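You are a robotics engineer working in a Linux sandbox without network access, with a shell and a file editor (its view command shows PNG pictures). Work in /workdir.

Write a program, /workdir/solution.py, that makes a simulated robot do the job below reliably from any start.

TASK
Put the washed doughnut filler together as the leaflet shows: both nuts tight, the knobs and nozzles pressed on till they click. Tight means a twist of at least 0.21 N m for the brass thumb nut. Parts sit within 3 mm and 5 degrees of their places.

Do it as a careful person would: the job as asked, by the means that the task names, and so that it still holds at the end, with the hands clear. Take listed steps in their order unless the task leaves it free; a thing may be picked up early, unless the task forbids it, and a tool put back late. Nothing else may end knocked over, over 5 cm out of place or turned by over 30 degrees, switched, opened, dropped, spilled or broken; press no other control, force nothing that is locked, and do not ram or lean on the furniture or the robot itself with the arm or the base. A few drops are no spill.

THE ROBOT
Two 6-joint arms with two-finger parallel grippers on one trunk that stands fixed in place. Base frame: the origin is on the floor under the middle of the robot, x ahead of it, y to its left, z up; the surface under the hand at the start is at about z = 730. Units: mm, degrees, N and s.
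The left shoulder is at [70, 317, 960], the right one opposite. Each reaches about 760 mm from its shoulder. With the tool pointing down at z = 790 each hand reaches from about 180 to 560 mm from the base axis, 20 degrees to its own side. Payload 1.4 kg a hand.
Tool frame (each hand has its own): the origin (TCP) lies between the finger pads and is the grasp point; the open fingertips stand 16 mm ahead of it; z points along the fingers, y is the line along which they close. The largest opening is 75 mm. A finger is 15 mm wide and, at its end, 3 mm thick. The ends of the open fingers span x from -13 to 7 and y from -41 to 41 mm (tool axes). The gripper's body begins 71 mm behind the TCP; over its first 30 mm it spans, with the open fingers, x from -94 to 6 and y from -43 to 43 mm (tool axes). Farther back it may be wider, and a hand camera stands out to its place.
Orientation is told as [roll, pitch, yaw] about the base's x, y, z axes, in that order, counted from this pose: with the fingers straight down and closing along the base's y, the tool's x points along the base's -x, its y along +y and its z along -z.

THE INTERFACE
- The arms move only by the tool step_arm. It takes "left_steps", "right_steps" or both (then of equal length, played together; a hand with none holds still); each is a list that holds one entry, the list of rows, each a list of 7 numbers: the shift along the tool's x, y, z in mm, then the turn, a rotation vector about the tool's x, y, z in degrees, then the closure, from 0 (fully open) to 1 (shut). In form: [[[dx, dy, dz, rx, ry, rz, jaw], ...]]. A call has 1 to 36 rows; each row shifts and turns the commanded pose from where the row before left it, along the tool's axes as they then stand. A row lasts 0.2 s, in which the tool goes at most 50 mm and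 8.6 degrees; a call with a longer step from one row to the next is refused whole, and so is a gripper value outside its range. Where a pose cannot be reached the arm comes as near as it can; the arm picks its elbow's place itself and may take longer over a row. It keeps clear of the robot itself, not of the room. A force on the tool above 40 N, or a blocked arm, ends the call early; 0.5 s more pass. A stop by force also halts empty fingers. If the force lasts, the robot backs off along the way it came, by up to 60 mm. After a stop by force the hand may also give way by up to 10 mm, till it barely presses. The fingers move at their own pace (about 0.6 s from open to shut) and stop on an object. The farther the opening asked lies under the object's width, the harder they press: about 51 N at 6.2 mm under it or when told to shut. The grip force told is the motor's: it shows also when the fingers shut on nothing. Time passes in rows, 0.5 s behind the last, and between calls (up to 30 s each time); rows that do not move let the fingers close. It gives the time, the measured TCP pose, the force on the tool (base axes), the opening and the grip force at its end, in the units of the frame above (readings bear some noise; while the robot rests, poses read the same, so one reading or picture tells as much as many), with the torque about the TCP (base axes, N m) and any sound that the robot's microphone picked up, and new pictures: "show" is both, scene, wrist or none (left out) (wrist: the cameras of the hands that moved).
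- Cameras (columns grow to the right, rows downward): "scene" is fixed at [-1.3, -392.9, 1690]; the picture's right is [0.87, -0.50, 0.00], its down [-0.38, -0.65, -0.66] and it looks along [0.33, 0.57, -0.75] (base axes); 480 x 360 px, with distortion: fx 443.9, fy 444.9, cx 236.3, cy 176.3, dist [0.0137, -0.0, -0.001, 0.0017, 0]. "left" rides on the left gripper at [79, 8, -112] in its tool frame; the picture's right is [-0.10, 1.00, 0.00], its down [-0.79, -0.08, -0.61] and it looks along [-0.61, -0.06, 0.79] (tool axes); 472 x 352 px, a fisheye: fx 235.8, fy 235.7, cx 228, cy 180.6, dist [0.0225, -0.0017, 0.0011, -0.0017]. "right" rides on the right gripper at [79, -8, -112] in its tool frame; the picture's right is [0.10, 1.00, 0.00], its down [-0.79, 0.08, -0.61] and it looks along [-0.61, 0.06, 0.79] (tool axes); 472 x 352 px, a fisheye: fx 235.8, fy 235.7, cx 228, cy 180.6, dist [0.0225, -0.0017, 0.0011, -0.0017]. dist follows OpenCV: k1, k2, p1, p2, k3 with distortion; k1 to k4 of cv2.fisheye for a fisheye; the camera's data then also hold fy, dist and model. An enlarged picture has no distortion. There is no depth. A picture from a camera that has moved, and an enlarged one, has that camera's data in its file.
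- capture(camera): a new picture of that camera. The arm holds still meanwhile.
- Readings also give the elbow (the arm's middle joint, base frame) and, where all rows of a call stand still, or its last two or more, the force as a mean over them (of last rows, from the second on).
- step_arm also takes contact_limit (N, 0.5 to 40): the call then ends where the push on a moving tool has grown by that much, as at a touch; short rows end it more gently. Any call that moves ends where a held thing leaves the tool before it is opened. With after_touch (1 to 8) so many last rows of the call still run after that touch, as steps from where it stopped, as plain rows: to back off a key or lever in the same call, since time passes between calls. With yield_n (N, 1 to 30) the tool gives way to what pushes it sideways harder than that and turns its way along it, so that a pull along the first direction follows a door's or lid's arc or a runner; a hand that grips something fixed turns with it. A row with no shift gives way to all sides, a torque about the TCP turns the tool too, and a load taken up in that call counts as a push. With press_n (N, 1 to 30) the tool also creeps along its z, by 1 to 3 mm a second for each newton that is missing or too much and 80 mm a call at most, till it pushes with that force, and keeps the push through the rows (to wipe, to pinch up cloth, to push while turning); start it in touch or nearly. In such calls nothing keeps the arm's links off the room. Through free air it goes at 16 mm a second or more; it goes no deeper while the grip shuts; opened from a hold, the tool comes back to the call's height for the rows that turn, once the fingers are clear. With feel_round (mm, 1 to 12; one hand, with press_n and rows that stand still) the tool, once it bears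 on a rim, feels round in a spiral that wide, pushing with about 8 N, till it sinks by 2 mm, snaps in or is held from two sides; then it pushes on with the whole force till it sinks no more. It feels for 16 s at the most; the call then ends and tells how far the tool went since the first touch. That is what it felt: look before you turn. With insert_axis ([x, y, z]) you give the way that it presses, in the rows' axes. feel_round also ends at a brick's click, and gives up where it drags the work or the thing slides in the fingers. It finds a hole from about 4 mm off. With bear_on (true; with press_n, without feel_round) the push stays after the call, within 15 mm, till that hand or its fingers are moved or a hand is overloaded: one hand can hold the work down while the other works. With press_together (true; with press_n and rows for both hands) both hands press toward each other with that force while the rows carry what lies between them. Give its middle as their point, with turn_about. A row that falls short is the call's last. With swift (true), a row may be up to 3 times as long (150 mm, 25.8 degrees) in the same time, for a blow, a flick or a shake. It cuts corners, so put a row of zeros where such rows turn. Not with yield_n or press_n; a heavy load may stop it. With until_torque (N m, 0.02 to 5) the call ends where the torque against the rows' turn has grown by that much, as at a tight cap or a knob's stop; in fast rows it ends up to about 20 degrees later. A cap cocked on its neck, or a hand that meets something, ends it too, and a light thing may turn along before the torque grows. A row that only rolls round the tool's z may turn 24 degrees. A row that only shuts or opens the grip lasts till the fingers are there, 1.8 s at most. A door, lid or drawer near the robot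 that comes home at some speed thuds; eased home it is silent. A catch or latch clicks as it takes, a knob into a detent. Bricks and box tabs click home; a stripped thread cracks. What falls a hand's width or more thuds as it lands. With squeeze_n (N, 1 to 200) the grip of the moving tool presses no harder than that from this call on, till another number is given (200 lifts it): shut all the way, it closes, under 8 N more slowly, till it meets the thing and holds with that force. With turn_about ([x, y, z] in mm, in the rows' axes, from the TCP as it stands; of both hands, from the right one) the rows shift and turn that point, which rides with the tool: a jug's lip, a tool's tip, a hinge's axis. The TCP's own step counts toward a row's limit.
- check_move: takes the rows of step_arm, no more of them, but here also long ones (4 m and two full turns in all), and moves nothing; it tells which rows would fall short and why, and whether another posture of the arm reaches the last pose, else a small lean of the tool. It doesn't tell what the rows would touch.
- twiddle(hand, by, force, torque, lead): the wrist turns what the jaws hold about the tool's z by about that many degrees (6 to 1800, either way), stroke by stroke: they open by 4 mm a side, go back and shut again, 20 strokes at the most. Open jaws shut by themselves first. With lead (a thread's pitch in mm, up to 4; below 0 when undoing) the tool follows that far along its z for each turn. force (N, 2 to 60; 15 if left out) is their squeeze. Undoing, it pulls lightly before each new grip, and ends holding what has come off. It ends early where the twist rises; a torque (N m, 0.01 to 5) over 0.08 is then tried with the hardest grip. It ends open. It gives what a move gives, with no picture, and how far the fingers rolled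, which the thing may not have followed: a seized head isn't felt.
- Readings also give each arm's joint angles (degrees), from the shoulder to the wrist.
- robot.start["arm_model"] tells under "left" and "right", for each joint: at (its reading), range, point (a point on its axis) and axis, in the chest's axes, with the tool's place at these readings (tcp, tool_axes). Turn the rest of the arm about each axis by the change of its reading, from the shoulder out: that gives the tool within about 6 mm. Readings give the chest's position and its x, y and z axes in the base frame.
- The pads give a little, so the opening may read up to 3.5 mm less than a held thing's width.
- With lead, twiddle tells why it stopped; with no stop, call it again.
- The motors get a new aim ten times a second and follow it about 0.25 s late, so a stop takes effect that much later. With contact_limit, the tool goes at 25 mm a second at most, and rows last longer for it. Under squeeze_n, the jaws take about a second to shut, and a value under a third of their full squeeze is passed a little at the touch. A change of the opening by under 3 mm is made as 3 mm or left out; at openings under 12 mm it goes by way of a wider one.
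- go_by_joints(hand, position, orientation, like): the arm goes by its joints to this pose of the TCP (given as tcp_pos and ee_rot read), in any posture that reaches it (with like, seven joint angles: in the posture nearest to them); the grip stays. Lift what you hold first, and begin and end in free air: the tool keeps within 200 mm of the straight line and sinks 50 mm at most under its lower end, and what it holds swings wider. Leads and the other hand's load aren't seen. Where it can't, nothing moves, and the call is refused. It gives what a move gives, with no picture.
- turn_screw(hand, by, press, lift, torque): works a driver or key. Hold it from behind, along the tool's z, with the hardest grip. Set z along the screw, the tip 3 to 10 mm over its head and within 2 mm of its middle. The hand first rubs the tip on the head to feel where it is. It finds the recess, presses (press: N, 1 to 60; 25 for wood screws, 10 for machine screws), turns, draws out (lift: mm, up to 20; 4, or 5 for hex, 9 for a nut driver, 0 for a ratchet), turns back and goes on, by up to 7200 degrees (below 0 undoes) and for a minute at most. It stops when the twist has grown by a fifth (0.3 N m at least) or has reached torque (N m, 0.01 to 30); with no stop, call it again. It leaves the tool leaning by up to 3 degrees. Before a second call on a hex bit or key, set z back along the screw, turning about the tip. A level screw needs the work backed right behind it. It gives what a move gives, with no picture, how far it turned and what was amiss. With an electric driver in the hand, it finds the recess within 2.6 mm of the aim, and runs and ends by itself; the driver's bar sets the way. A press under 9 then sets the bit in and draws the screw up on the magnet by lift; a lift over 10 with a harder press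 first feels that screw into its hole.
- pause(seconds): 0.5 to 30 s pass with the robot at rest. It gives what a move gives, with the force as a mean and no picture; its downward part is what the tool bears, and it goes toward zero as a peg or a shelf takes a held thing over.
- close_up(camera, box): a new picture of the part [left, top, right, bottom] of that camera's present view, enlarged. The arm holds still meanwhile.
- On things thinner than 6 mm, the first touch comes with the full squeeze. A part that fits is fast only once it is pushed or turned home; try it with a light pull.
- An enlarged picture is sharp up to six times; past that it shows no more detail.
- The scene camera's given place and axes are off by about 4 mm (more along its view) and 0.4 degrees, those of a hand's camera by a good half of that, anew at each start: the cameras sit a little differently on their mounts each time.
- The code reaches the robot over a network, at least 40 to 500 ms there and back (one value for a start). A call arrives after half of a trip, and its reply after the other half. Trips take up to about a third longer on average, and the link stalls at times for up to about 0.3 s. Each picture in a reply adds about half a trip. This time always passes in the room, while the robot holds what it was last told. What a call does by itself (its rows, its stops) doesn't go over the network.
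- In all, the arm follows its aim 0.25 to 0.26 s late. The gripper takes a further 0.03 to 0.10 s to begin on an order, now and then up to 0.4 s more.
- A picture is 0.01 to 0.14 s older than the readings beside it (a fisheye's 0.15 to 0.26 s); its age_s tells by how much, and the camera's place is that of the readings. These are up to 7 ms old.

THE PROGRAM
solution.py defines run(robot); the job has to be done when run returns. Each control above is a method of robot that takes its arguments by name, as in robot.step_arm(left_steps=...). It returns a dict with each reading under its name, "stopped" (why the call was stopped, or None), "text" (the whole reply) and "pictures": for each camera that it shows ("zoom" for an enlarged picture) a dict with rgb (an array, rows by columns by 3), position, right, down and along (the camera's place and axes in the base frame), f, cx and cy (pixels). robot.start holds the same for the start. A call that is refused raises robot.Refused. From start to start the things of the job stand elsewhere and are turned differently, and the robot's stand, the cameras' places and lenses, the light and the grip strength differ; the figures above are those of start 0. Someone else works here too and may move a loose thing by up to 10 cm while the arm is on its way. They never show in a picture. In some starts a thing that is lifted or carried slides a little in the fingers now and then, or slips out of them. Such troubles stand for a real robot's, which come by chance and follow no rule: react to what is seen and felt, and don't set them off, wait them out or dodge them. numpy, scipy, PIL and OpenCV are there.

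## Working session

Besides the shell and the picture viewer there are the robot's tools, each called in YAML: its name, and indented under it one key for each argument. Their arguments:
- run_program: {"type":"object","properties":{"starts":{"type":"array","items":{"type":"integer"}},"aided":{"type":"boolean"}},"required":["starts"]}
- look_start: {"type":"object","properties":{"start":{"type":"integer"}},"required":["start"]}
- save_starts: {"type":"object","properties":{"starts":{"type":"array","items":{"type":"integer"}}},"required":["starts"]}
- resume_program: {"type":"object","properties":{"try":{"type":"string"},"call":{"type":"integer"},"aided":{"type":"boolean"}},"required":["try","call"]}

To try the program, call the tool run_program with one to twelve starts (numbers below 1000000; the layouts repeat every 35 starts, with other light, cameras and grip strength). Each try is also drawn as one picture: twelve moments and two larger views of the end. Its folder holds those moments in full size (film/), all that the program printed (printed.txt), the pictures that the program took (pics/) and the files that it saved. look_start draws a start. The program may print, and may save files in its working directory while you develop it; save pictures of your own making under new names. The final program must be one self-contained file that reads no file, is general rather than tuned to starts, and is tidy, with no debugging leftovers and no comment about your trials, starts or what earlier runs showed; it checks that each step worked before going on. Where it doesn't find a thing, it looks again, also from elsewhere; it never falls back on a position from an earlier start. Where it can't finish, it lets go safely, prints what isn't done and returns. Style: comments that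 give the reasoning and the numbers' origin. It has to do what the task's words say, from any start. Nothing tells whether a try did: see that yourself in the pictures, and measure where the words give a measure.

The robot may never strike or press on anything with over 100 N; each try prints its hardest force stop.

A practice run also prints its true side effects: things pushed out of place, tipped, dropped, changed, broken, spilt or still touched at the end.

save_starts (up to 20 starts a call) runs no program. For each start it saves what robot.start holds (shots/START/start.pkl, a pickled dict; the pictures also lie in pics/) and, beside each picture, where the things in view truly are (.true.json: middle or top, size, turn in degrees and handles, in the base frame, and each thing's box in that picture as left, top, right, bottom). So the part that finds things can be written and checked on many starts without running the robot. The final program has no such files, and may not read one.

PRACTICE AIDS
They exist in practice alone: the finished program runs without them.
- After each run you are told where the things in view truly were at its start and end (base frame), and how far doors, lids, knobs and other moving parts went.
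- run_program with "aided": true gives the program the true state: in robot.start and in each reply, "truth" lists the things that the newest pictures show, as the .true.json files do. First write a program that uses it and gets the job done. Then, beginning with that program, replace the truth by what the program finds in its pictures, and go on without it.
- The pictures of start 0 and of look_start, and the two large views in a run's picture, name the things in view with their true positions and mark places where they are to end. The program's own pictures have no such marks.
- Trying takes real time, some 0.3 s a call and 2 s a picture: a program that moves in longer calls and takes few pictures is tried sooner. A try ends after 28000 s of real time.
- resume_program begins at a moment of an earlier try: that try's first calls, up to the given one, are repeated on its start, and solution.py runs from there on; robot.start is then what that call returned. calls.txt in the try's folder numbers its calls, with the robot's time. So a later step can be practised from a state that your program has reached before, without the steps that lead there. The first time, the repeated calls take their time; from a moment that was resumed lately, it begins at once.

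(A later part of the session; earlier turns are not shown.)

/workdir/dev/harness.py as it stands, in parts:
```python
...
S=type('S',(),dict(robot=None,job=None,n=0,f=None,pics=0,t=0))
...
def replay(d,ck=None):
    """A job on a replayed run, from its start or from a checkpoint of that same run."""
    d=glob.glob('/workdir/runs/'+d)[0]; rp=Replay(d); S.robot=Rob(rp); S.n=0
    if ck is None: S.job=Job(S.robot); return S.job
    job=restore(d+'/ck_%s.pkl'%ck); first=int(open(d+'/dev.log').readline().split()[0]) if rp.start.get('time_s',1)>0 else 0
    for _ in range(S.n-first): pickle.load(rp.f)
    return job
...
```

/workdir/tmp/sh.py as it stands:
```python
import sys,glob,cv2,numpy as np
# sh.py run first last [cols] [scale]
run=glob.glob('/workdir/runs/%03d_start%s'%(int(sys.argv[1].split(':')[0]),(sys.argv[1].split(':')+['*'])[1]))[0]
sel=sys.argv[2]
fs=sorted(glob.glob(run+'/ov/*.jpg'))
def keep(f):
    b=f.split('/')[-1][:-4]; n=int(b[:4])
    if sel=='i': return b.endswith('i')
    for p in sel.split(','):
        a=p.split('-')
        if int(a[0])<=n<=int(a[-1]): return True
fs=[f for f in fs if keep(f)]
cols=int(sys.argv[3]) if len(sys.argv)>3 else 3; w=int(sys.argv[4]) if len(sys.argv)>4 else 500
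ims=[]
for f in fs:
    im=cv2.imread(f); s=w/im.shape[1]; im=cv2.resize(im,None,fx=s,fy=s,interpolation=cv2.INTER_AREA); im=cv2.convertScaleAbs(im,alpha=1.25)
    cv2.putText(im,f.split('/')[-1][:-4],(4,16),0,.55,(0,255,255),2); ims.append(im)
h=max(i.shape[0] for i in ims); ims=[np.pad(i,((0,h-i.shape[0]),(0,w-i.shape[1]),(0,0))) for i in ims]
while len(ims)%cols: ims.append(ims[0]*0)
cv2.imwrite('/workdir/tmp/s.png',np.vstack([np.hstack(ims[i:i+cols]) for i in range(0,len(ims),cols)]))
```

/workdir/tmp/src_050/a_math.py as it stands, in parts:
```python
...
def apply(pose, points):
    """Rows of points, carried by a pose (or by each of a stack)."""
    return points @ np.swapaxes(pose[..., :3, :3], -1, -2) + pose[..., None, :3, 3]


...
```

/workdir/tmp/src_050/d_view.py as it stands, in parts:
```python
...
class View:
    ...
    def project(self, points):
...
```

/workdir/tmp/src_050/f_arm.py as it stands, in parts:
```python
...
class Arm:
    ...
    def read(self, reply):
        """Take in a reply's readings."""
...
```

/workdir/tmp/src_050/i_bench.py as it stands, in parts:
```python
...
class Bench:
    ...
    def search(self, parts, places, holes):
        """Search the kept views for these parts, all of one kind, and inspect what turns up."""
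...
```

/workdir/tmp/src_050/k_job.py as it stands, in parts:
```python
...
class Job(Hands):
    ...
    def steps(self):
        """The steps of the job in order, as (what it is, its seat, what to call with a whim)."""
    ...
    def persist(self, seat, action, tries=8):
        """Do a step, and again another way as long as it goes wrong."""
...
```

View /workdir/tmp/s.png

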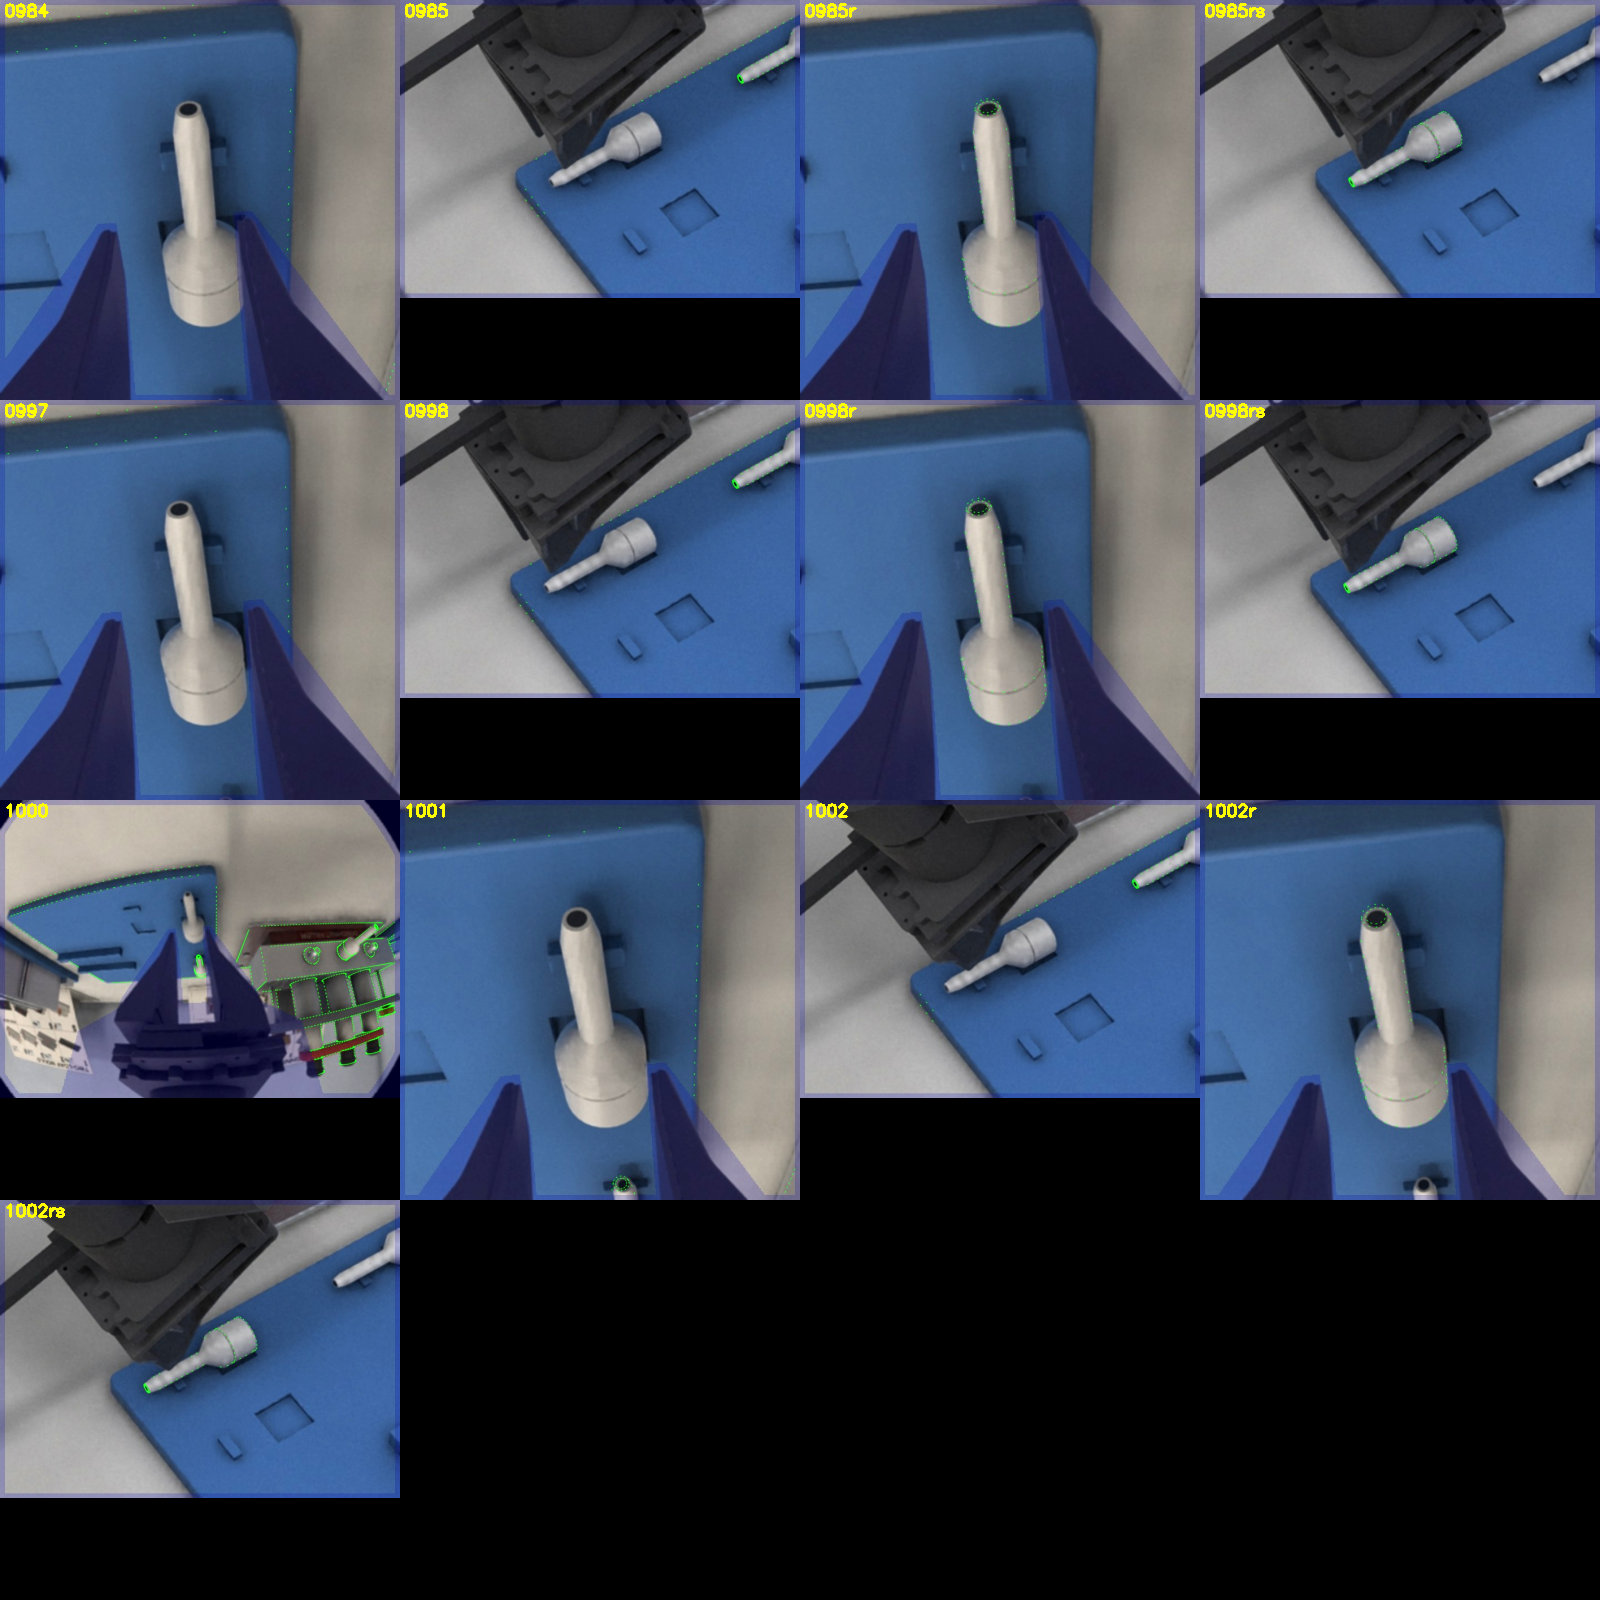

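```bash
cd /workdir; cat > tmp/rib.py <<'E'
import os,sys; os.environ['SRC']='/workdir/tmp/src_050'
exec(open('/workdir/dev/harness.py').read())
job=replay('050_start206','s22'); got=[]
old=note
def note(what,*a):
    if what=='look' and a[1].fisheye is None: got.append((S.n,a[0].side,copy.copy(a[1]),a[1].pose.copy(),job.flat_tray.pose.copy()))
try:
    for name,seat,act in list(job.steps())[-2:]:
        job.persist(seat,act)
except Exception as e: print('end',repr(e))
ims=[]
for n,side,v,pose,tray in got:
    if n not in (984,985,1001,1002,1046,1047,1061,1062): continue
    v.pose=pose; sc=2; im=cv2.resize(v.image,None,fx=sc,fy=sc,interpolation=cv2.INTER_CUBIC)
    for x,y in CRADLES:
        for z in 11.7,16:
            p=(v.project(apply(tray,np.array([(x-18,y-8,z),(x-12,y-8,z),(x-12,y+8,z),(x-18,y+8,z)],float)))+.5)*sc-.5
            cv2.polylines(im,[np.round(p).astype(np.int32)],True,(255,255,0) if z>12 else (255,0,0),1)
    im=cv2.resize(im,(800,int(800*im.shape[0]/im.shape[1])))[:600]; ims.append(np.pad(im,((0,600-len(im)),(0,0),(0,0))))
print(len(ims),[g[:2] for g in got])
cv2.imwrite('tmp/s.png',np.vstack([np.hstack(ims[i:i+2]) for i in (0,4)])[...,::-1])
E
python tmp/rib.py 2>&1 | tail -5
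```

```text
  File "/workdir/tmp/rib.py", line 3, in <module>
    job=replay('050_start206','s22'); got=[]
  File "<string>", line 40, in replay
  File "<string>", line 111, in restore
ModuleNotFoundError: No module named 'harness'
```

View /workdir/tmp/s.png

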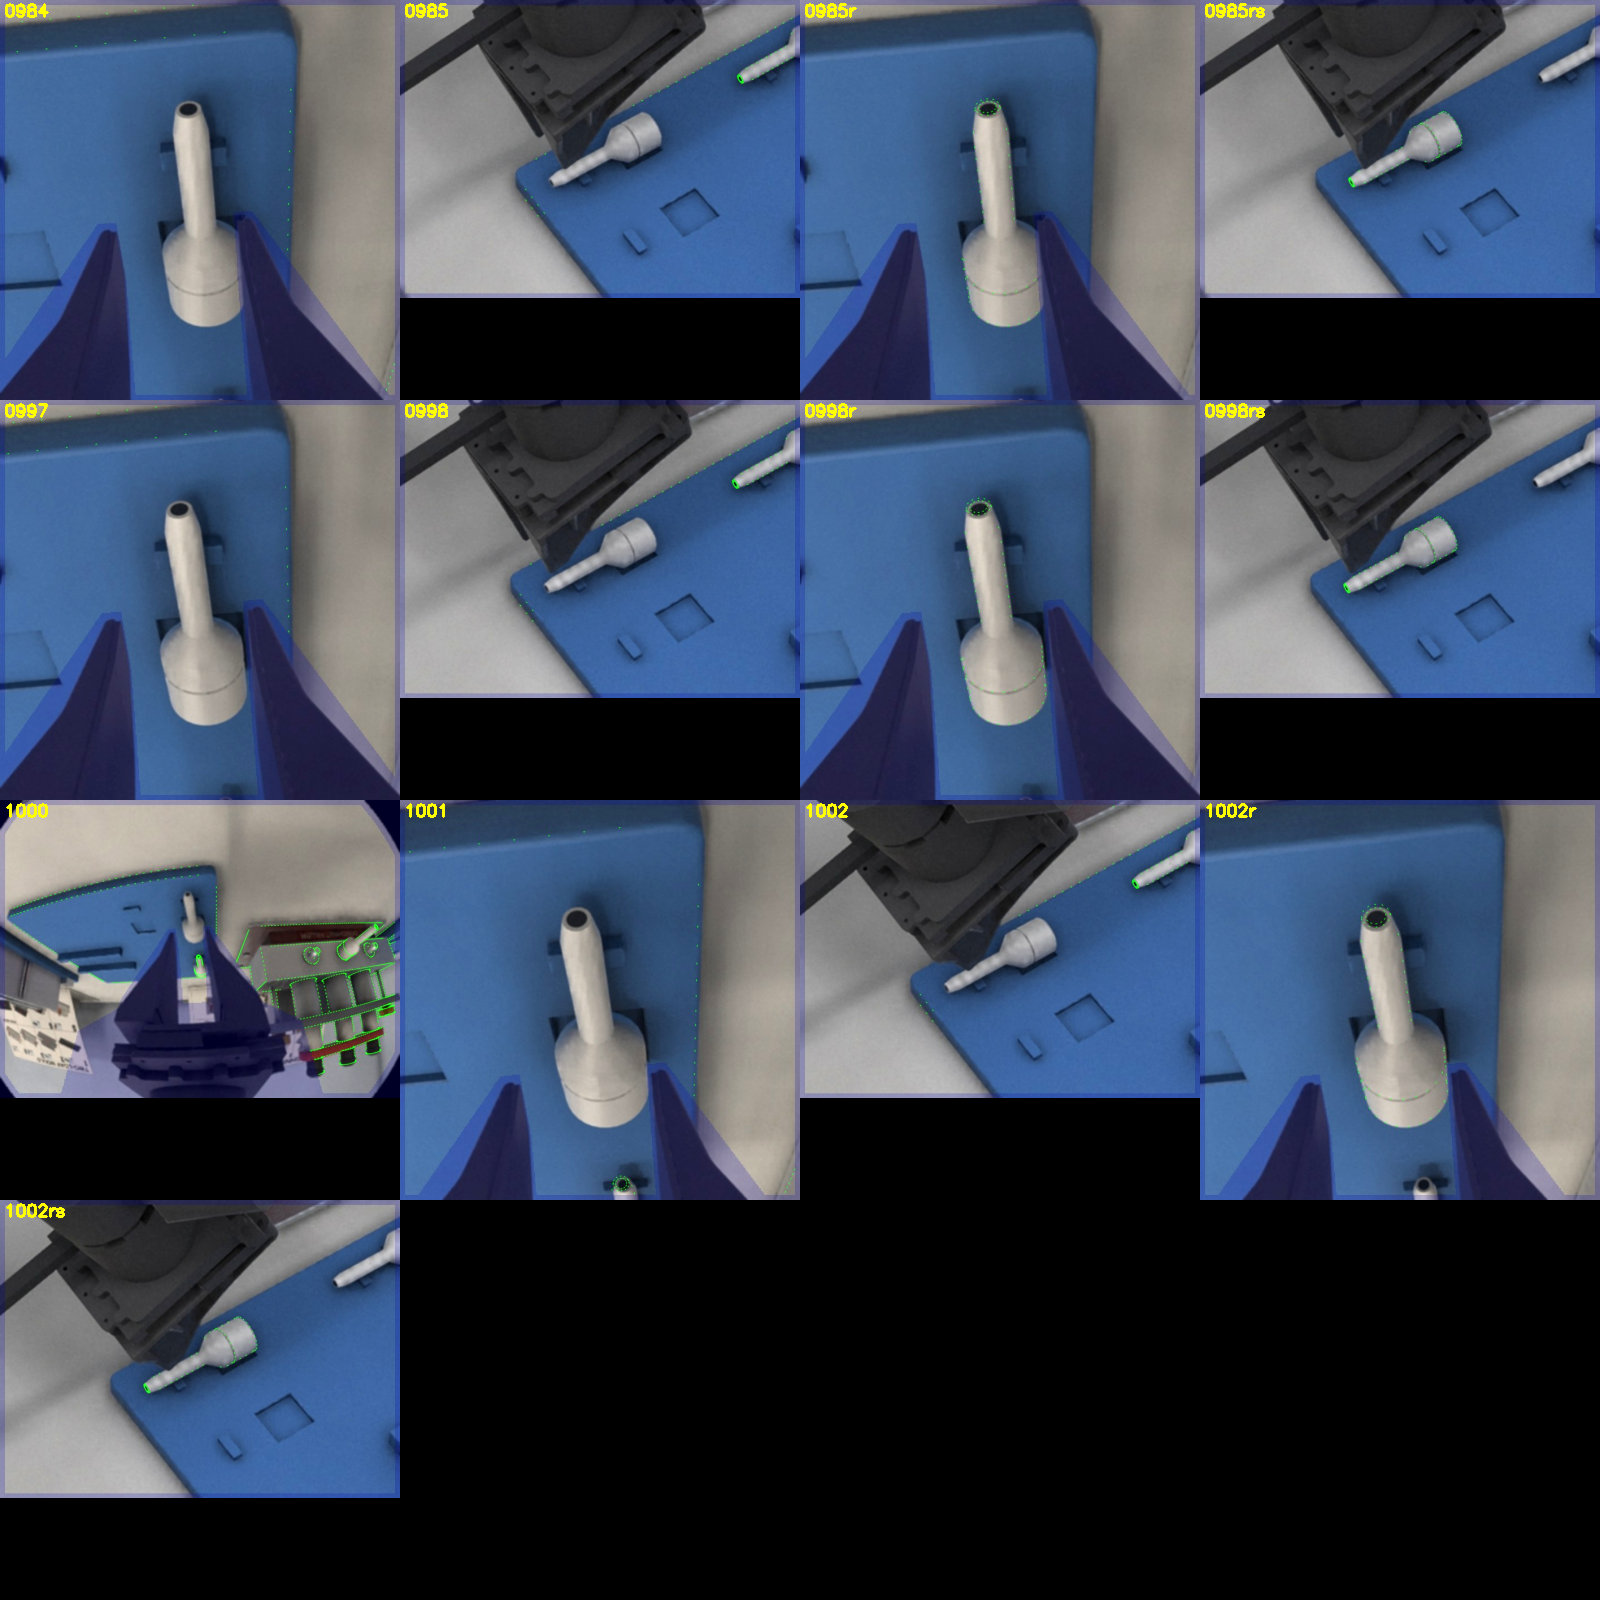

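```bash
cd /workdir; cat tmp/sol_dev.py; python - <<'E'
s=open('tmp/rib.py').read()
s=s.replace("exec(open('/workdir/dev/harness.py').read())","sys.path.insert(0,'/workdir/dev'); import harness as H\nfrom harness import *")
s=s.replace("try:\n    for name","H.note=note\ntry:\n    for name").replace("'s22'","'s21'")
open('tmp/rib.py','w').write(s)
E
python tmp/rib.py 2>&1 | tail -5
```

```text
import sys; sys.path.insert(0,'/workdir/dev')
import harness as H
from harness import *
def body(job):
    try:
        for i,(name,seat,action) in enumerate(list(job.steps())[1:]):
            if i<getattr(job,'done',0): continue
            log('STEP',i,name); job.persist(seat,action); job.done=i+1
            checkpoint(job,'s%02d'%i)
        log('ALL DONE'); print('all done')
    finally:
        job.withdraw()
def run(robot): H.run(robot,body)
  call step_arm heard: snap F=[-3.5, -0.7, 2.2] T=[0.1, -0.01, 0.03] w=0.0
  call step_arm heard: snap F=[-3.3, -0.6, -0.4] T=[0.01, -0.08, -0.02] w=0.0
8 [(984, 'left'), (985, 'scene'), (997, 'left'), (998, 'scene'), (1001, 'left'), (1002, 'scene'), (1010, 'left'), (1011, 'scene'), (1013, 'left'), (1014, 'scene'), (1023, 'left'), (1024, 'scene'), (1029, 'left'), (1030, 'scene'), (1041, 'left'), (1042, 'scene'), (1046, 'left'), (1047, 'scene'), (1061, 'left'), (1062, 'scene'), (1071, 'left'), (1072, 'scene'), (1074, 'left'), (1075, 'scene'), (1083, 'left'), (1084, 'scene'), (1089, 'left'), (1090, 'scene'), (1100, 'left')]
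```

View /workdir/tmp/s.png

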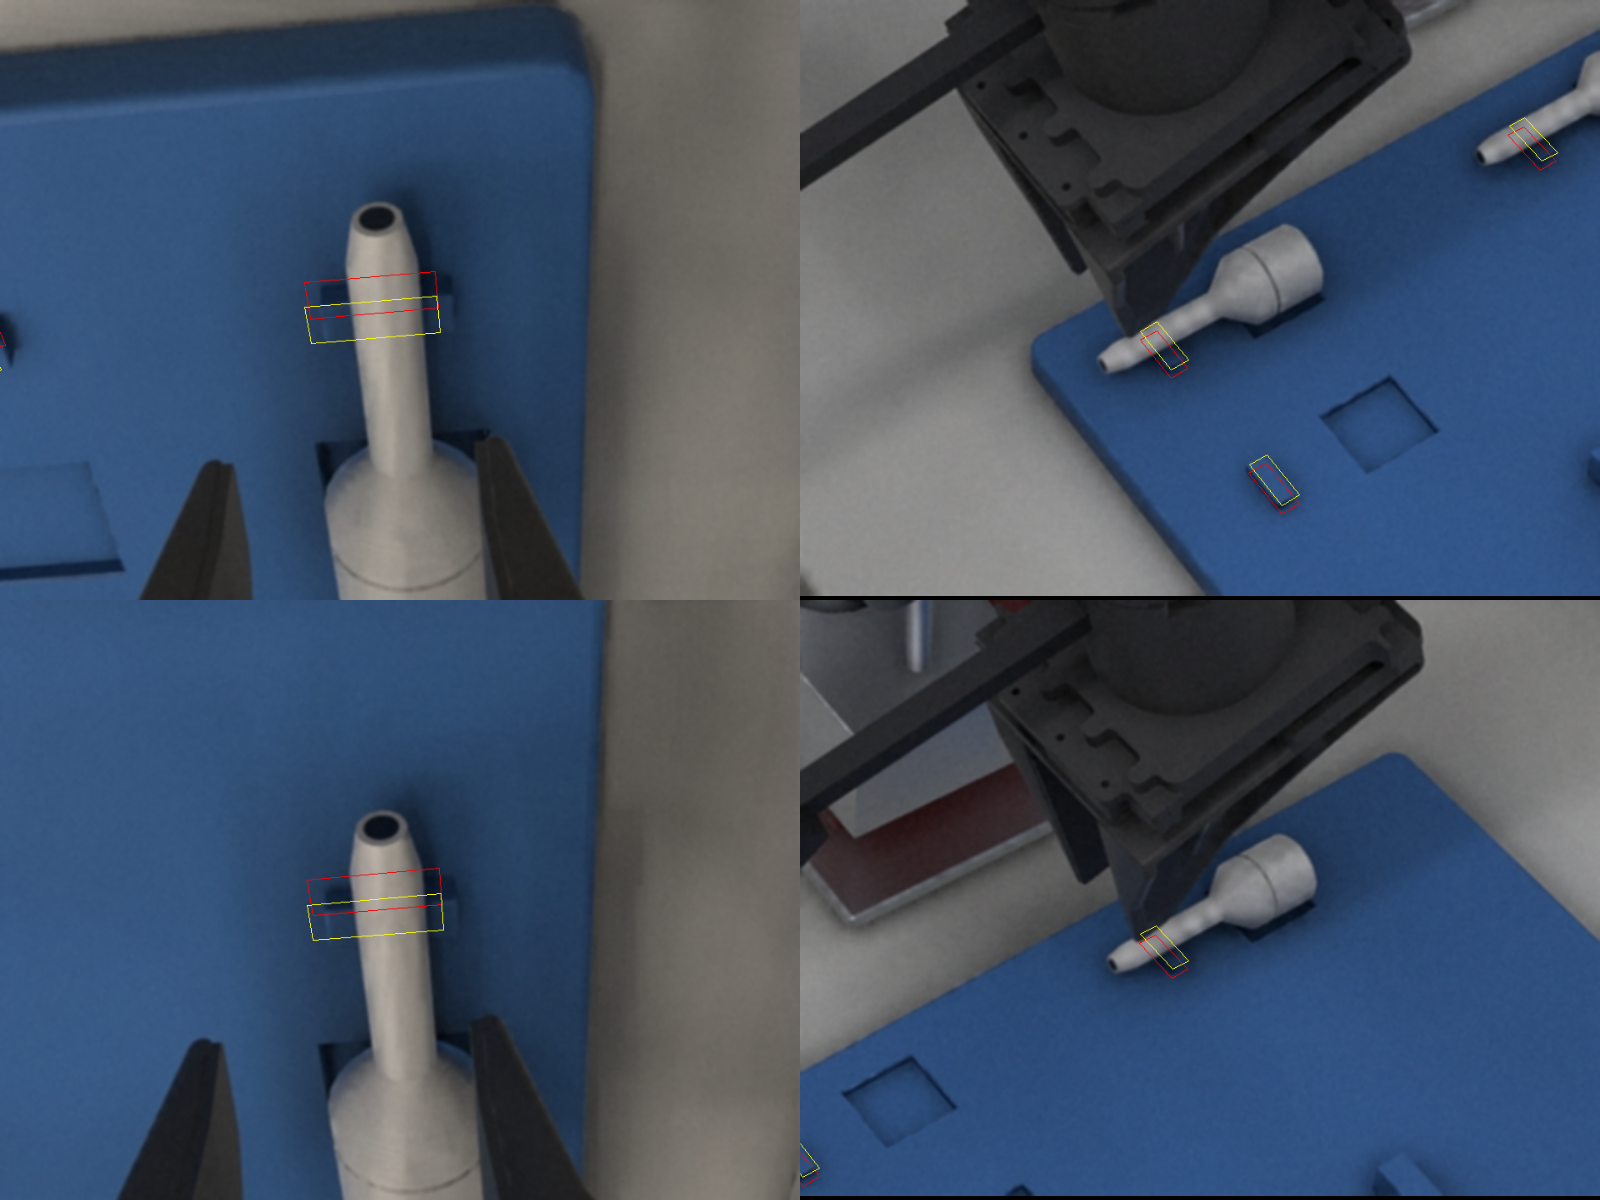

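```bash
cd /workdir; python - <<'E'
import glob,re,collections
c=collections.defaultdict(list)
for d in sorted(glob.glob('runs/0[45]*_start*')):
    if int(d[5:8])<46: continue
    try: L=open(d+'/dev.log').read().split('\n')
    except: continue
    g=None
    for l in L:
        m=re.search(r'plan left (\w+) [-\d.]+ nozzle\(([^|]*)\|z ([^|]*)\|[^)]*\) \(([^|]*)\|z ([^|]*)\|',l)
        if m: g=(m.group(4),m.group(5)); z=float(m.group(2).split(',')[2]); g=g+(z>746 and z<754,)
        elif ' plan ' in l: g=None
        m=re.search(r'gripped ([\d.]+) ([\d.]+)',l)
        if m and g: c[g].append((float(m.group(1)),d[5:].replace('_start',':')))
for g,v in sorted(c.items(),key=lambda t:-len(t[1])): print(g,len(v),[x for x in v if 9<x[0]<18])
E
```

```text
('10.7,0.0,28.4', '-0.95,0.00,-0.30', True) 40 [(15.5, '046:26'), (15.5, '049:26'), (15.6, '050:206'), (15.6, '050:206'), (15.4, '050:217'), (15.4, '050:226')]
('11.4,0.0,-20.0', '-1.00,0.00,-0.09', True) 20 []
('11.0,0.0,33.5', '-0.98,0.00,-0.22', True) 18 []
('10.8,0.0,30.9', '-0.97,0.00,-0.26', True) 12 []
('8.5,0.0,-14.2', '-0.79,0.00,-0.61', False) 8 []
('11.0,0.0,30.5', '-0.98,0.00,-0.22', True) 8 [(15.7, '050:217')]
('8.2,0.0,-13.8', '-0.77,0.00,-0.64', True) 2 []
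('11.2,0.0,-19.0', '-0.98,0.00,-0.17', True) 2 []
('1.4,0.0,-13.6', '-0.50,0.00,-0.87', False) 2 []
('9.5,0.0,10.6', '-0.87,0.00,-0.50', True) 2 []
('11.5,0.0,-22.0', '-1.00,0.00,0.09', True) 2 []
('11.5,0.0,-21.5', '-1.00,0.00,0.04', True) 2 []
('11.2,0.0,33.0', '-0.98,0.00,-0.17', True) 2 []
('8.5,0.0,-14.2', '-0.79,0.00,-0.61', True) 2 []
('7.4,0.0,32.8', '-0.71,0.00,-0.71', True) 1 []
('11.0,0.0,-18.5', '-0.98,0.00,-0.22', True) 1 []
('8.2,0.0,35.2', '-0.77,0.00,-0.64', False) 1 []
('8.2,0.0,-13.8', '-0.77,0.00,-0.64', False) 1 []
('10.5,0.0,-17.1', '-0.94,0.00,-0.34', True) 1 []
('11.5,0.0,-23.0', '-0.98,0.00,0.17', True) 1 []
('-11.5,0.0,3.0', '1.00,0.00,-0.00', True) 1 []
('10.2,0.0,29.3', '-0.92,0.00,-0.38', True) 1 []
```

```bash
cd /workdir; W=170 ./lg 050 34 715 800 | head -50; python tmp/sh.py 050:34 736-740 4 400
```

```text
716 tap [0. 0. 0.] [-0.1 0.35 13.1 ] [-1.24 0. 3.94] [0.10 0.50 -0.20]
717 slide 2 [-0.23 0.1 1.77] 0.22 [0.90 0.30 6.40]
718 call step_arm heard: snap F=[-0, 0, 3.4] T=[0.04, -0.03, -0.04] w=22.6
718 thrust 13 1 (422,327,929|z 0.16,0.04,-0.99)
724 refit knob(426,329,920|z 0,0,1.00) [0.46 0.46 0.46 0.46 0.44 -0.38 -0.54]
724 placed [-0.3 -0.26 0.01] 0.25
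724 STEP 20 put on a knob
724 plan left False 0.10 knob(357,585,762|z 0,0,1.00) (-4,0,10|z 0.17,0,-0.98) (427,219,920|z 0,0,1.00)
729 refit knob(357,585,762|z 0,0,1.00) [0 0.03 0.02 0.02 0.03 0 -0.01]
729 MISHAP the knob is not where it was
729 scan 97 3 0 0
739 inspect knob [0.03 0.01 0.01 -0.01] (426,524,762|z -0.72,0.69,0)
743 inspect knob [0 0] (477,519,762|z 0,0,-1.00)
747 inspect knob [0 0.02] (497,594,762|z 0,0,-1.00)
747 scan 736 12 0.05 0.05
774 inspect knob [-0.03 0 0.01 0.03] (451,231,877|z -1.00,-0.05,0.01)
778 inspect knob [0.03 0.02] (451,184,877|z 1.00,0,0)
781 inspect knob [0.41 0.31 0.10 -0.02 0.33] (418,395,746|z 0.01,-0.84,0.54)
781 room []
781 room []
781 push tips inf 180 []
781 MISHAP the knob lies where it cannot be got at
781 scan 74 4 0 0
792 inspect knob [0.06 0.02 0.02 -0.04 0 0 0.08 0.10 0.12 0.13 0 0.15 0 0.13] (457,394,742|z 0.52,-0.09,-0.85)
796 inspect knob [0.02 0.06 0.03 0 0 0 0 0 0 0 0] (416,196,928|z -0.04,-0.43,0.90)
800 inspect knob [0 0.04] (402,305,817|z -1.00,-0.02,0)
```

View /workdir/tmp/s.png

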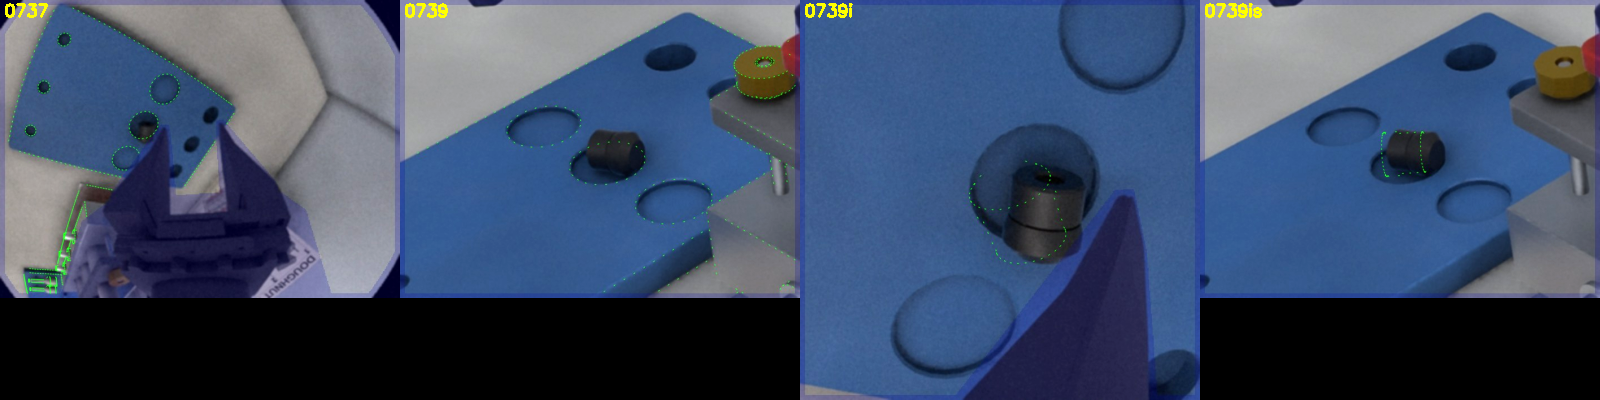

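```bash
cd /workdir; cat src/e_scene.py; cat src/b_shape.py
```

```text
# ---------------------------------------------------------------------------------------------
# What is where. The arms' links, the cameras and all things form a tree of frames whose small
# errors are the state of one Kalman filter; each picture corrects them by the edges it shows.
# ---------------------------------------------------------------------------------------------
class Frame:
    """A pose within a parent: a known motion (a joint, say), then a part that is estimated."""

    def __init__(self, parent, local, slot=None, shape=None):
        self.parent, self.local, self.slot, self.shape = parent, local, slot, shape
        self.motion = np.eye(4)
        self.pivot = place_of(local).copy()

    @property
    def base(self):
        return self.parent.pose @ self.motion if self.parent else self.motion

    @property
    def pose(self):
        return self.base @ self.local


class Scene:
    SIZE = 6 * 53

    def __init__(self):
        self.frames = []
        self.cov = np.zeros((self.SIZE, self.SIZE))
        self.things = []     # the frames that fill space
        self.anchor = self.add(None, np.eye(4), [0] * 6, BODY)    # bolted down: all else is told from it

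    def add(self, parent, local, doubt, shape=None):
        start = 6 * len(self.frames)
        self.frames.append(Frame(parent, local, slice(start, start + 6), shape))
        self.reset(self.frames[-1], parent, local, doubt)
        return self.frames[-1]

    def reset(self, frame, parent, local, doubt, pivot=None):
        """Start a frame afresh; doubt is along and about the parent's axes, in mm and degrees."""
        frame.parent, frame.local = parent, local
        frame.pivot = place_of(local).copy() if pivot is None else pivot
        self.cov[frame.slot] = self.cov[:, frame.slot] = 0
        self.loosen(frame, doubt)

    def set_down(self, frame, pose, doubt):
        self.reset(frame, self.anchor, inverse(self.anchor.pose) @ pose, doubt)

    def lose(self, part):
        """Stop counting on a part. Its frame stays where it was last, as a hint for the search."""
        self.set_down(part, part.pose, [0] * 6)
        self.things.remove(part)

    def loosen(self, frame, doubt):
        self.cov[frame.slot, frame.slot] += np.diag(np.square(doubt))

    def fade(self, frame, share, doubt):
        """Keep only a share of what is known of an error that is `doubt` in size."""
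        frame.local = between(np.eye(4), frame.local, share)
        self.cov[frame.slot] *= share
        self.cov[:, frame.slot] *= share
        self.loosen(frame, np.multiply(doubt, np.sqrt(1 - share ** 2)))

    def save(self):
        return self.cov.copy(), [(f, f.parent, f.local, f.pivot) for f in self.frames]

    def restore(self, state):
        self.cov = state[0].copy()
        for frame, parent, local, pivot in state[1]:
            frame.parent, frame.local, frame.pivot = parent, local, pivot

    def solids(self, without=()):
        return [s for thing in self.things if thing not in without for s in thing.shape.solids_at(thing.pose)]

    def lever(self, frame, about):
        """The matrix that turns the state into this frame's twist about a point."""
        matrix = np.zeros((6, self.SIZE))
        while frame:
            if frame.slot:
                base = frame.base
                axes, arm = base[:3, :3], about - apply(base, frame.pivot[None])[0]
                block = matrix[:, frame.slot]
                block[:3, :3] = block[3:, 3:] = axes
                block[:3, 3:] = np.radians(np.cross(axes.T, arm).T)
            frame = frame.parent
        return matrix

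    def samples(self, view, things, solids):
        """For each thing, which of its edge samples the view should show."""
        points = [thing.shape.outline(thing.pose, view.eye)[0] for thing in things]
        joined = np.concatenate(points)
        seen = view.shows(joined)
        seen[seen] = in_sight(solids, joined[seen], view.eye)
        return np.split(seen, np.cumsum([len(p) for p in points])[:-1])

    def first_guess(self, things, view):
        """The state that explains the sideways shift at which the things' edges match best."""
        masks = self.samples(view, things, self.solids())
        points, tangents = (np.concatenate(a)[np.concatenate(masks)][::3]
                            for a in zip(*[thing.shape.outline(thing.pose, view.eye) for thing in things]))
        if len(points) < 20:
            return np.zeros(self.SIZE)
        about = points.mean(0)
        across = np.linalg.svd(unit(about - view.eye)[None])[2][1:]
        row = across @ (self.lever(things[np.argmax([m.sum() for m in masks])], about) - self.lever(view.camera, about))[:3]
        cov = row @ self.cov @ row.T + 0.3 * np.eye(2)
        shifts = lattice(*[np.linspace(-4, 4, 35)] * 2)
        shifts = shifts[norm(shifts) <= 4] @ np.linalg.cholesky(cov).T
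        votes = view.votes(points, tangents, shifts @ across, 2)[0]
        return self.cov @ row.T @ np.linalg.solve(cov, shifts[np.argmax(votes)])

    def fit(self, things, views, rounds=5, widest=10.0, guess=None):
        """Correct the state by the things' edges. Gives each thing's (matched, expected) samples.

        The search for an edge is as wide as the filter's doubt at first, and narrows each round.
        """
        start = np.array([frame.local for frame in self.frames])
        pivots = np.array([frame.pivot for frame in self.frames])

        def move_to(state):
            for frame, local in zip(self.frames, nudge(start, state.reshape(-1, 6)[:len(start)], pivots)):
                frame.local = local
            for view in views:
                view.pose = view.camera.pose
            return state

        offset = move_to(np.zeros(self.SIZE) if guess is None else guess)
        others = self.solids(things)
        for count in range(rounds):
            tally = {thing: np.zeros(2) for thing in things}
            if count % 3 == 0:
                solids = others + [s for thing in things for s in thing.shape.solids_at(thing.pose)]
                seen = [self.samples(view, things, solids) for view in views]
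            rows, misses = [np.zeros((1, self.SIZE))], [np.zeros(1)]
            for view, masks in zip(views, seen):
                for thing, mask in zip(things, masks):
                    if mask.sum() >= 4:
                        width = max(0, 1 - count / (rounds - 2))
                        row, miss, matched = self.measure(view, thing, mask, widest, width)
                        rows.append(row)
                        misses.append(miss)
                        tally[thing] += matched
            rows, misses = np.concatenate(rows), np.concatenate(misses)
            spread = self.cov @ rows.T
            gain = np.linalg.solve(rows @ spread + np.eye(len(rows)), spread.T).T
            offset = move_to(gain @ (misses + rows @ offset))
        self.cov -= gain @ spread.T
        self.cov = (self.cov + self.cov.T) / 2
        return tally

    def measure(self, view, thing, mask, widest, width):
        """One thing's edges in one view, boiled down to six equations of unit variance."""
        points, tangents = (a[mask] for a in thing.shape.outline(thing.pose, view.eye))
        lines = view.lines(points, tangents)
        moved = view.project(points[:, None] + 0.1 * np.eye(3)) - lines[0][:, None]
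        per_mm = (moved * lines[2][:, None]).sum(2) / 0.1
        about = points.mean(0)
        jacobian = np.hstack([per_mm, np.radians(np.cross(points - about, per_mm))])
        lever = self.lever(thing, about) - self.lever(view.camera, about)
        spread = np.sqrt(((jacobian @ (lever @ self.cov @ lever.T)) * jacobian).sum(1).clip(0))
        # In the end an edge may be off by a pixel, or by the 0.4 mm that the shapes are true to.
        least = np.hypot(1.0, 0.4 * norm(per_mm))
        doubt = least * np.maximum(1, np.minimum(1.3 * spread, widest) / least) ** width
        miss, weight = view.edges_near(lines, doubt)
        scale = 0.6 * np.sqrt(weight) / doubt    # neighbouring samples share their errors
        packed = np.linalg.qr(np.column_stack([jacobian, miss]) * scale[:, None], mode="r")[:6]
        fresh = view.fresh[view.cell(lines[0])]
        return packed[:, :6] @ lever, packed[:, 6], (weight @ fresh, fresh.sum())

    def kept(self, view, things):
        outlines = [(*(a[mask] for a in thing.shape.outline(thing.pose, view.eye)), thing.shape.step)
                    for thing, mask in zip(things, self.samples(view, things, self.solids()))]
        return view.kept(Frame(self.anchor, inverse(self.anchor.pose) @ view.pose), outlines)


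# ---------------------------------------------------------------------------------------------
# Shapes: what a thing fills (for clearance and sight lines) and which edges it shows.
# ---------------------------------------------------------------------------------------------
class Shape:
    """Boxes and cylinders, with samples (point, tangent) along the edges worth looking for."""

    def __init__(self, step=5.0, side_step=None):
        self.step, self.side_step = step, side_step or step
        self.solids = []   # (frame, half sizes, is a cylinder along the frame's z)
        self.cones = []    # (frame, r0, z0, r1, z1): round faces, whose outline depends on the view
        self.edges = np.zeros((0, 9))    # point, tangent, and for a hole's rim the normal of its face
        self.radius = 0    # of a ball

    def line(self, a, b):
        a, b = np.array(a, float), np.array(b, float)
        count = max(2, int(norm(b - a) / self.step))
        shares = np.linspace(0.06, 0.94, count)[:, None]   # corners are rounded
        self.add_edges(np.eye(4), a + shares * (b - a), np.tile(unit(b - a), (count, 1)))

    def ring(self, centre, radius, frame=np.eye(4), count=None, face=0):
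        """A circle round the frame's z; that of a hole lies in a face that looks up (1) or down (-1)."""
        around = circle(count or max(12, int(8 * radius / self.step)))
        self.add_edges(frame, np.array(centre) + radius * around, np.cross(Z, around), face)

    def add_edges(self, frame, points, tangents, face=0):
        rows = np.hstack([apply(frame, points), tangents @ frame[:3, :3].T, 0 * points + face * frame[:3, 2]])
        self.edges = np.vstack([self.edges, rows])

    def box(self, xs, ys, zs, rims=(), corners=False, frame=np.eye(4)):
        """A box; `rims` are the heights at which its outline counts as an edge."""
        low, high = np.array([xs, ys, zs], float).T
        self.solids.append((frame @ shift((low + high) / 2), (high - low) / 2, False))
        for z in rims:
            for i in (0, 1):
                self.line((xs[0], ys[i], z), (xs[1], ys[i], z))
                self.line((xs[i], ys[0], z), (xs[i], ys[1], z))
        if corners:
            for x, y in itertools.product(xs, ys):
                self.line((x, y, zs[0]), (x, y, zs[1]))

    def lathe(self, sections, rings=(), frame=np.eye(4)):
        """A round thing along the frame's z: sections (r0, z0, r1, z1) and edge rings (r, z)."""
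        for r0, z0, r1, z1 in sections:
            r = (r0 + r1) / 2
            self.solids.append((frame @ shift((z0 + z1) / 2 * Z), np.array([r, r, (z1 - z0) / 2]), True))
            self.cones.append((frame, r0, z0, r1, z1))
        for r, z in rings:
            self.ring(z * Z, r, frame)

    def outline(self, pose, eye):
        """Points and tangents of all edges, hidden or not, at a pose (or a stack) from the eye."""
        eye = apply(inverse(pose), eye[None])
        spots, ways, faces = np.split(self.edges, 3, 1)
        # A hole that is seen from under 12 degrees is no more than a line, so it is sunk out of sight.
        points = [spots - 3 * faces * ((unit(eye - spots) * faces).sum(-1, keepdims=True) < 0.2)]
        tangents = [np.broadcast_to(ways, points[0].shape)]
        for frame, r0, z0, r1, z1 in self.cones:
            local = apply(inverse(frame), eye)
            # The sight line grazes a cone along the two generators at this angle from the eye.
            level = r0 + (r1 - r0) / (z1 - z0) * (local[..., 2] - z0)
            graze = np.arccos(np.clip(level / (norm(local[..., :2]) + 1e-6), -1, 1))
            shares = np.linspace(0.1, 0.9, max(2, int((z1 - z0) / self.side_step)))[:, None]
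            for side in (-1, 1):
                a = np.arctan2(local[..., 1], local[..., 0]) + side * graze
                out = np.stack([np.cos(a), np.sin(a), 0 * a], -1)
                along = (r1 - r0) * out + (z1 - z0) * Z
                points.append(apply(frame, r0 * out + z0 * Z + shares * along))
                tangents.append(np.broadcast_to(unit(along) @ frame[:3, :3].T, points[-1].shape))
        if self.radius:
            sight, share = unit(eye), self.radius / norm(eye)[..., None]
            across = unit(np.cross(sight, [0.01, 1, 0]))
            around = circle(24)
            out = around[:, :1] * across + around[:, 1:2] * np.cross(sight, across)
            points.append(self.radius * (share * sight + np.sqrt(np.abs(1 - share ** 2)) * out))
            tangents.append(np.cross(sight, out))
        return (apply(pose, np.concatenate(points, -2)),
                np.concatenate(tangents, -2) @ np.swapaxes(pose[..., :3, :3], -1, -2))

    @property
    def skin(self):
        """Points well inside the shape, at which a picture should have its colour."""
        spots = np.vstack([0.55 * np.eye(3), -0.55 * np.eye(3)])
        return np.concatenate([apply(frame, spots * half) for frame, half, _ in self.solids])

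    def hull(self):
        """Points all over the surface, some 12 mm apart."""
        points = []
        for frame, half, is_round in self.solids:
            xs, ys, zs = (np.linspace(-h, h, 2 + int(h / 7)) for h in half)
            section = half[0] * circle(8) if is_round else lattice(xs, ys, [0])
            points += [apply(frame, section + z * Z) for z in zs]
        return np.concatenate(points)

    def solids_at(self, pose):
        return [(pose @ frame, half, is_round) for frame, half, is_round in self.solids]


def circle(count):
    a = np.arange(count) * 2 * np.pi / count
    return np.stack([np.cos(a), np.sin(a), 0 * a], 1)


def gap(solids, points, reach=30.0):
    """Each point's distance from the nearest solid: below 0 inside, `reach` at the most."""
    flat = points.reshape(-1, 3)
    x, y, z = np.ascontiguousarray(flat.T, np.float32)
    spans = [(c.min() - reach, c.max() + reach) for c in (x, y, z)]
    result = np.full(len(flat), float(reach))
    for frame, half, is_round in solids:
        middle, size = place_of(frame), np.abs(frame[:3, :3]) @ half
        if any(m + s < low or m - s > high for m, s, (low, high) in zip(middle, size, spans)):
            continue
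        low, high = np.float32(middle - size - reach), np.float32(middle + size + reach)
        near = np.flatnonzero((z < high[2]) & (z > low[2]) & (x < high[0]) & (x > low[0])
                              & (y < high[1]) & (y > low[1]))
        local = np.abs((flat[near] - middle) @ frame[:3, :3])
        over = local - half
        if is_round:
            over = np.stack([norm(local[:, :2]) - half[0], over[:, 2]], 1)
        result[near] = np.minimum(result[near], norm(np.maximum(over, 0)) + np.minimum(over.max(1), 0))
    return result.reshape(points.shape[:-1])


def in_sight(solids, points, eye, skin=0.7):
    """Which points the eye sees. Solids lose a thin skin, so that their own edges show."""
    flat = points.reshape(-1, 3)
    seen = np.ones(len(flat), bool)
    rays = unit(flat - eye) if solids else None
    for frame, half, is_round in solids:
        to_middle = place_of(frame) - eye
        near = np.flatnonzero(seen & (rays @ to_middle > np.sqrt(max(0, to_middle @ to_middle - half @ half)))
                              if to_middle @ to_middle > half @ half else seen)
        if not len(near):
            continue
        start = -to_middle @ frame[:3, :3]
        way = (flat[near] - eye) @ frame[:3, :3] + 1e-9
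        inner = np.maximum(half - skin, 0.1)
        a, b = (-inner - start) / way, (inner - start) / way
        enter, leave = np.minimum(a, b).max(1), np.maximum(a, b).min(1)
        if is_round:
            square = (way[:, :2] ** 2).sum(1)
            middle = -(way[:, :2] @ start[:2]) / square
            root = np.sqrt(np.maximum(middle ** 2 - (start[:2] @ start[:2] - inner[0] ** 2) / square, 0))
            enter, leave = np.maximum(enter, middle - root), np.minimum(leave, middle + root)
        seen[near] = ~((enter < leave) & (enter < 1) & (leave > 0))
    return seen.reshape(points.shape[:-1])
```

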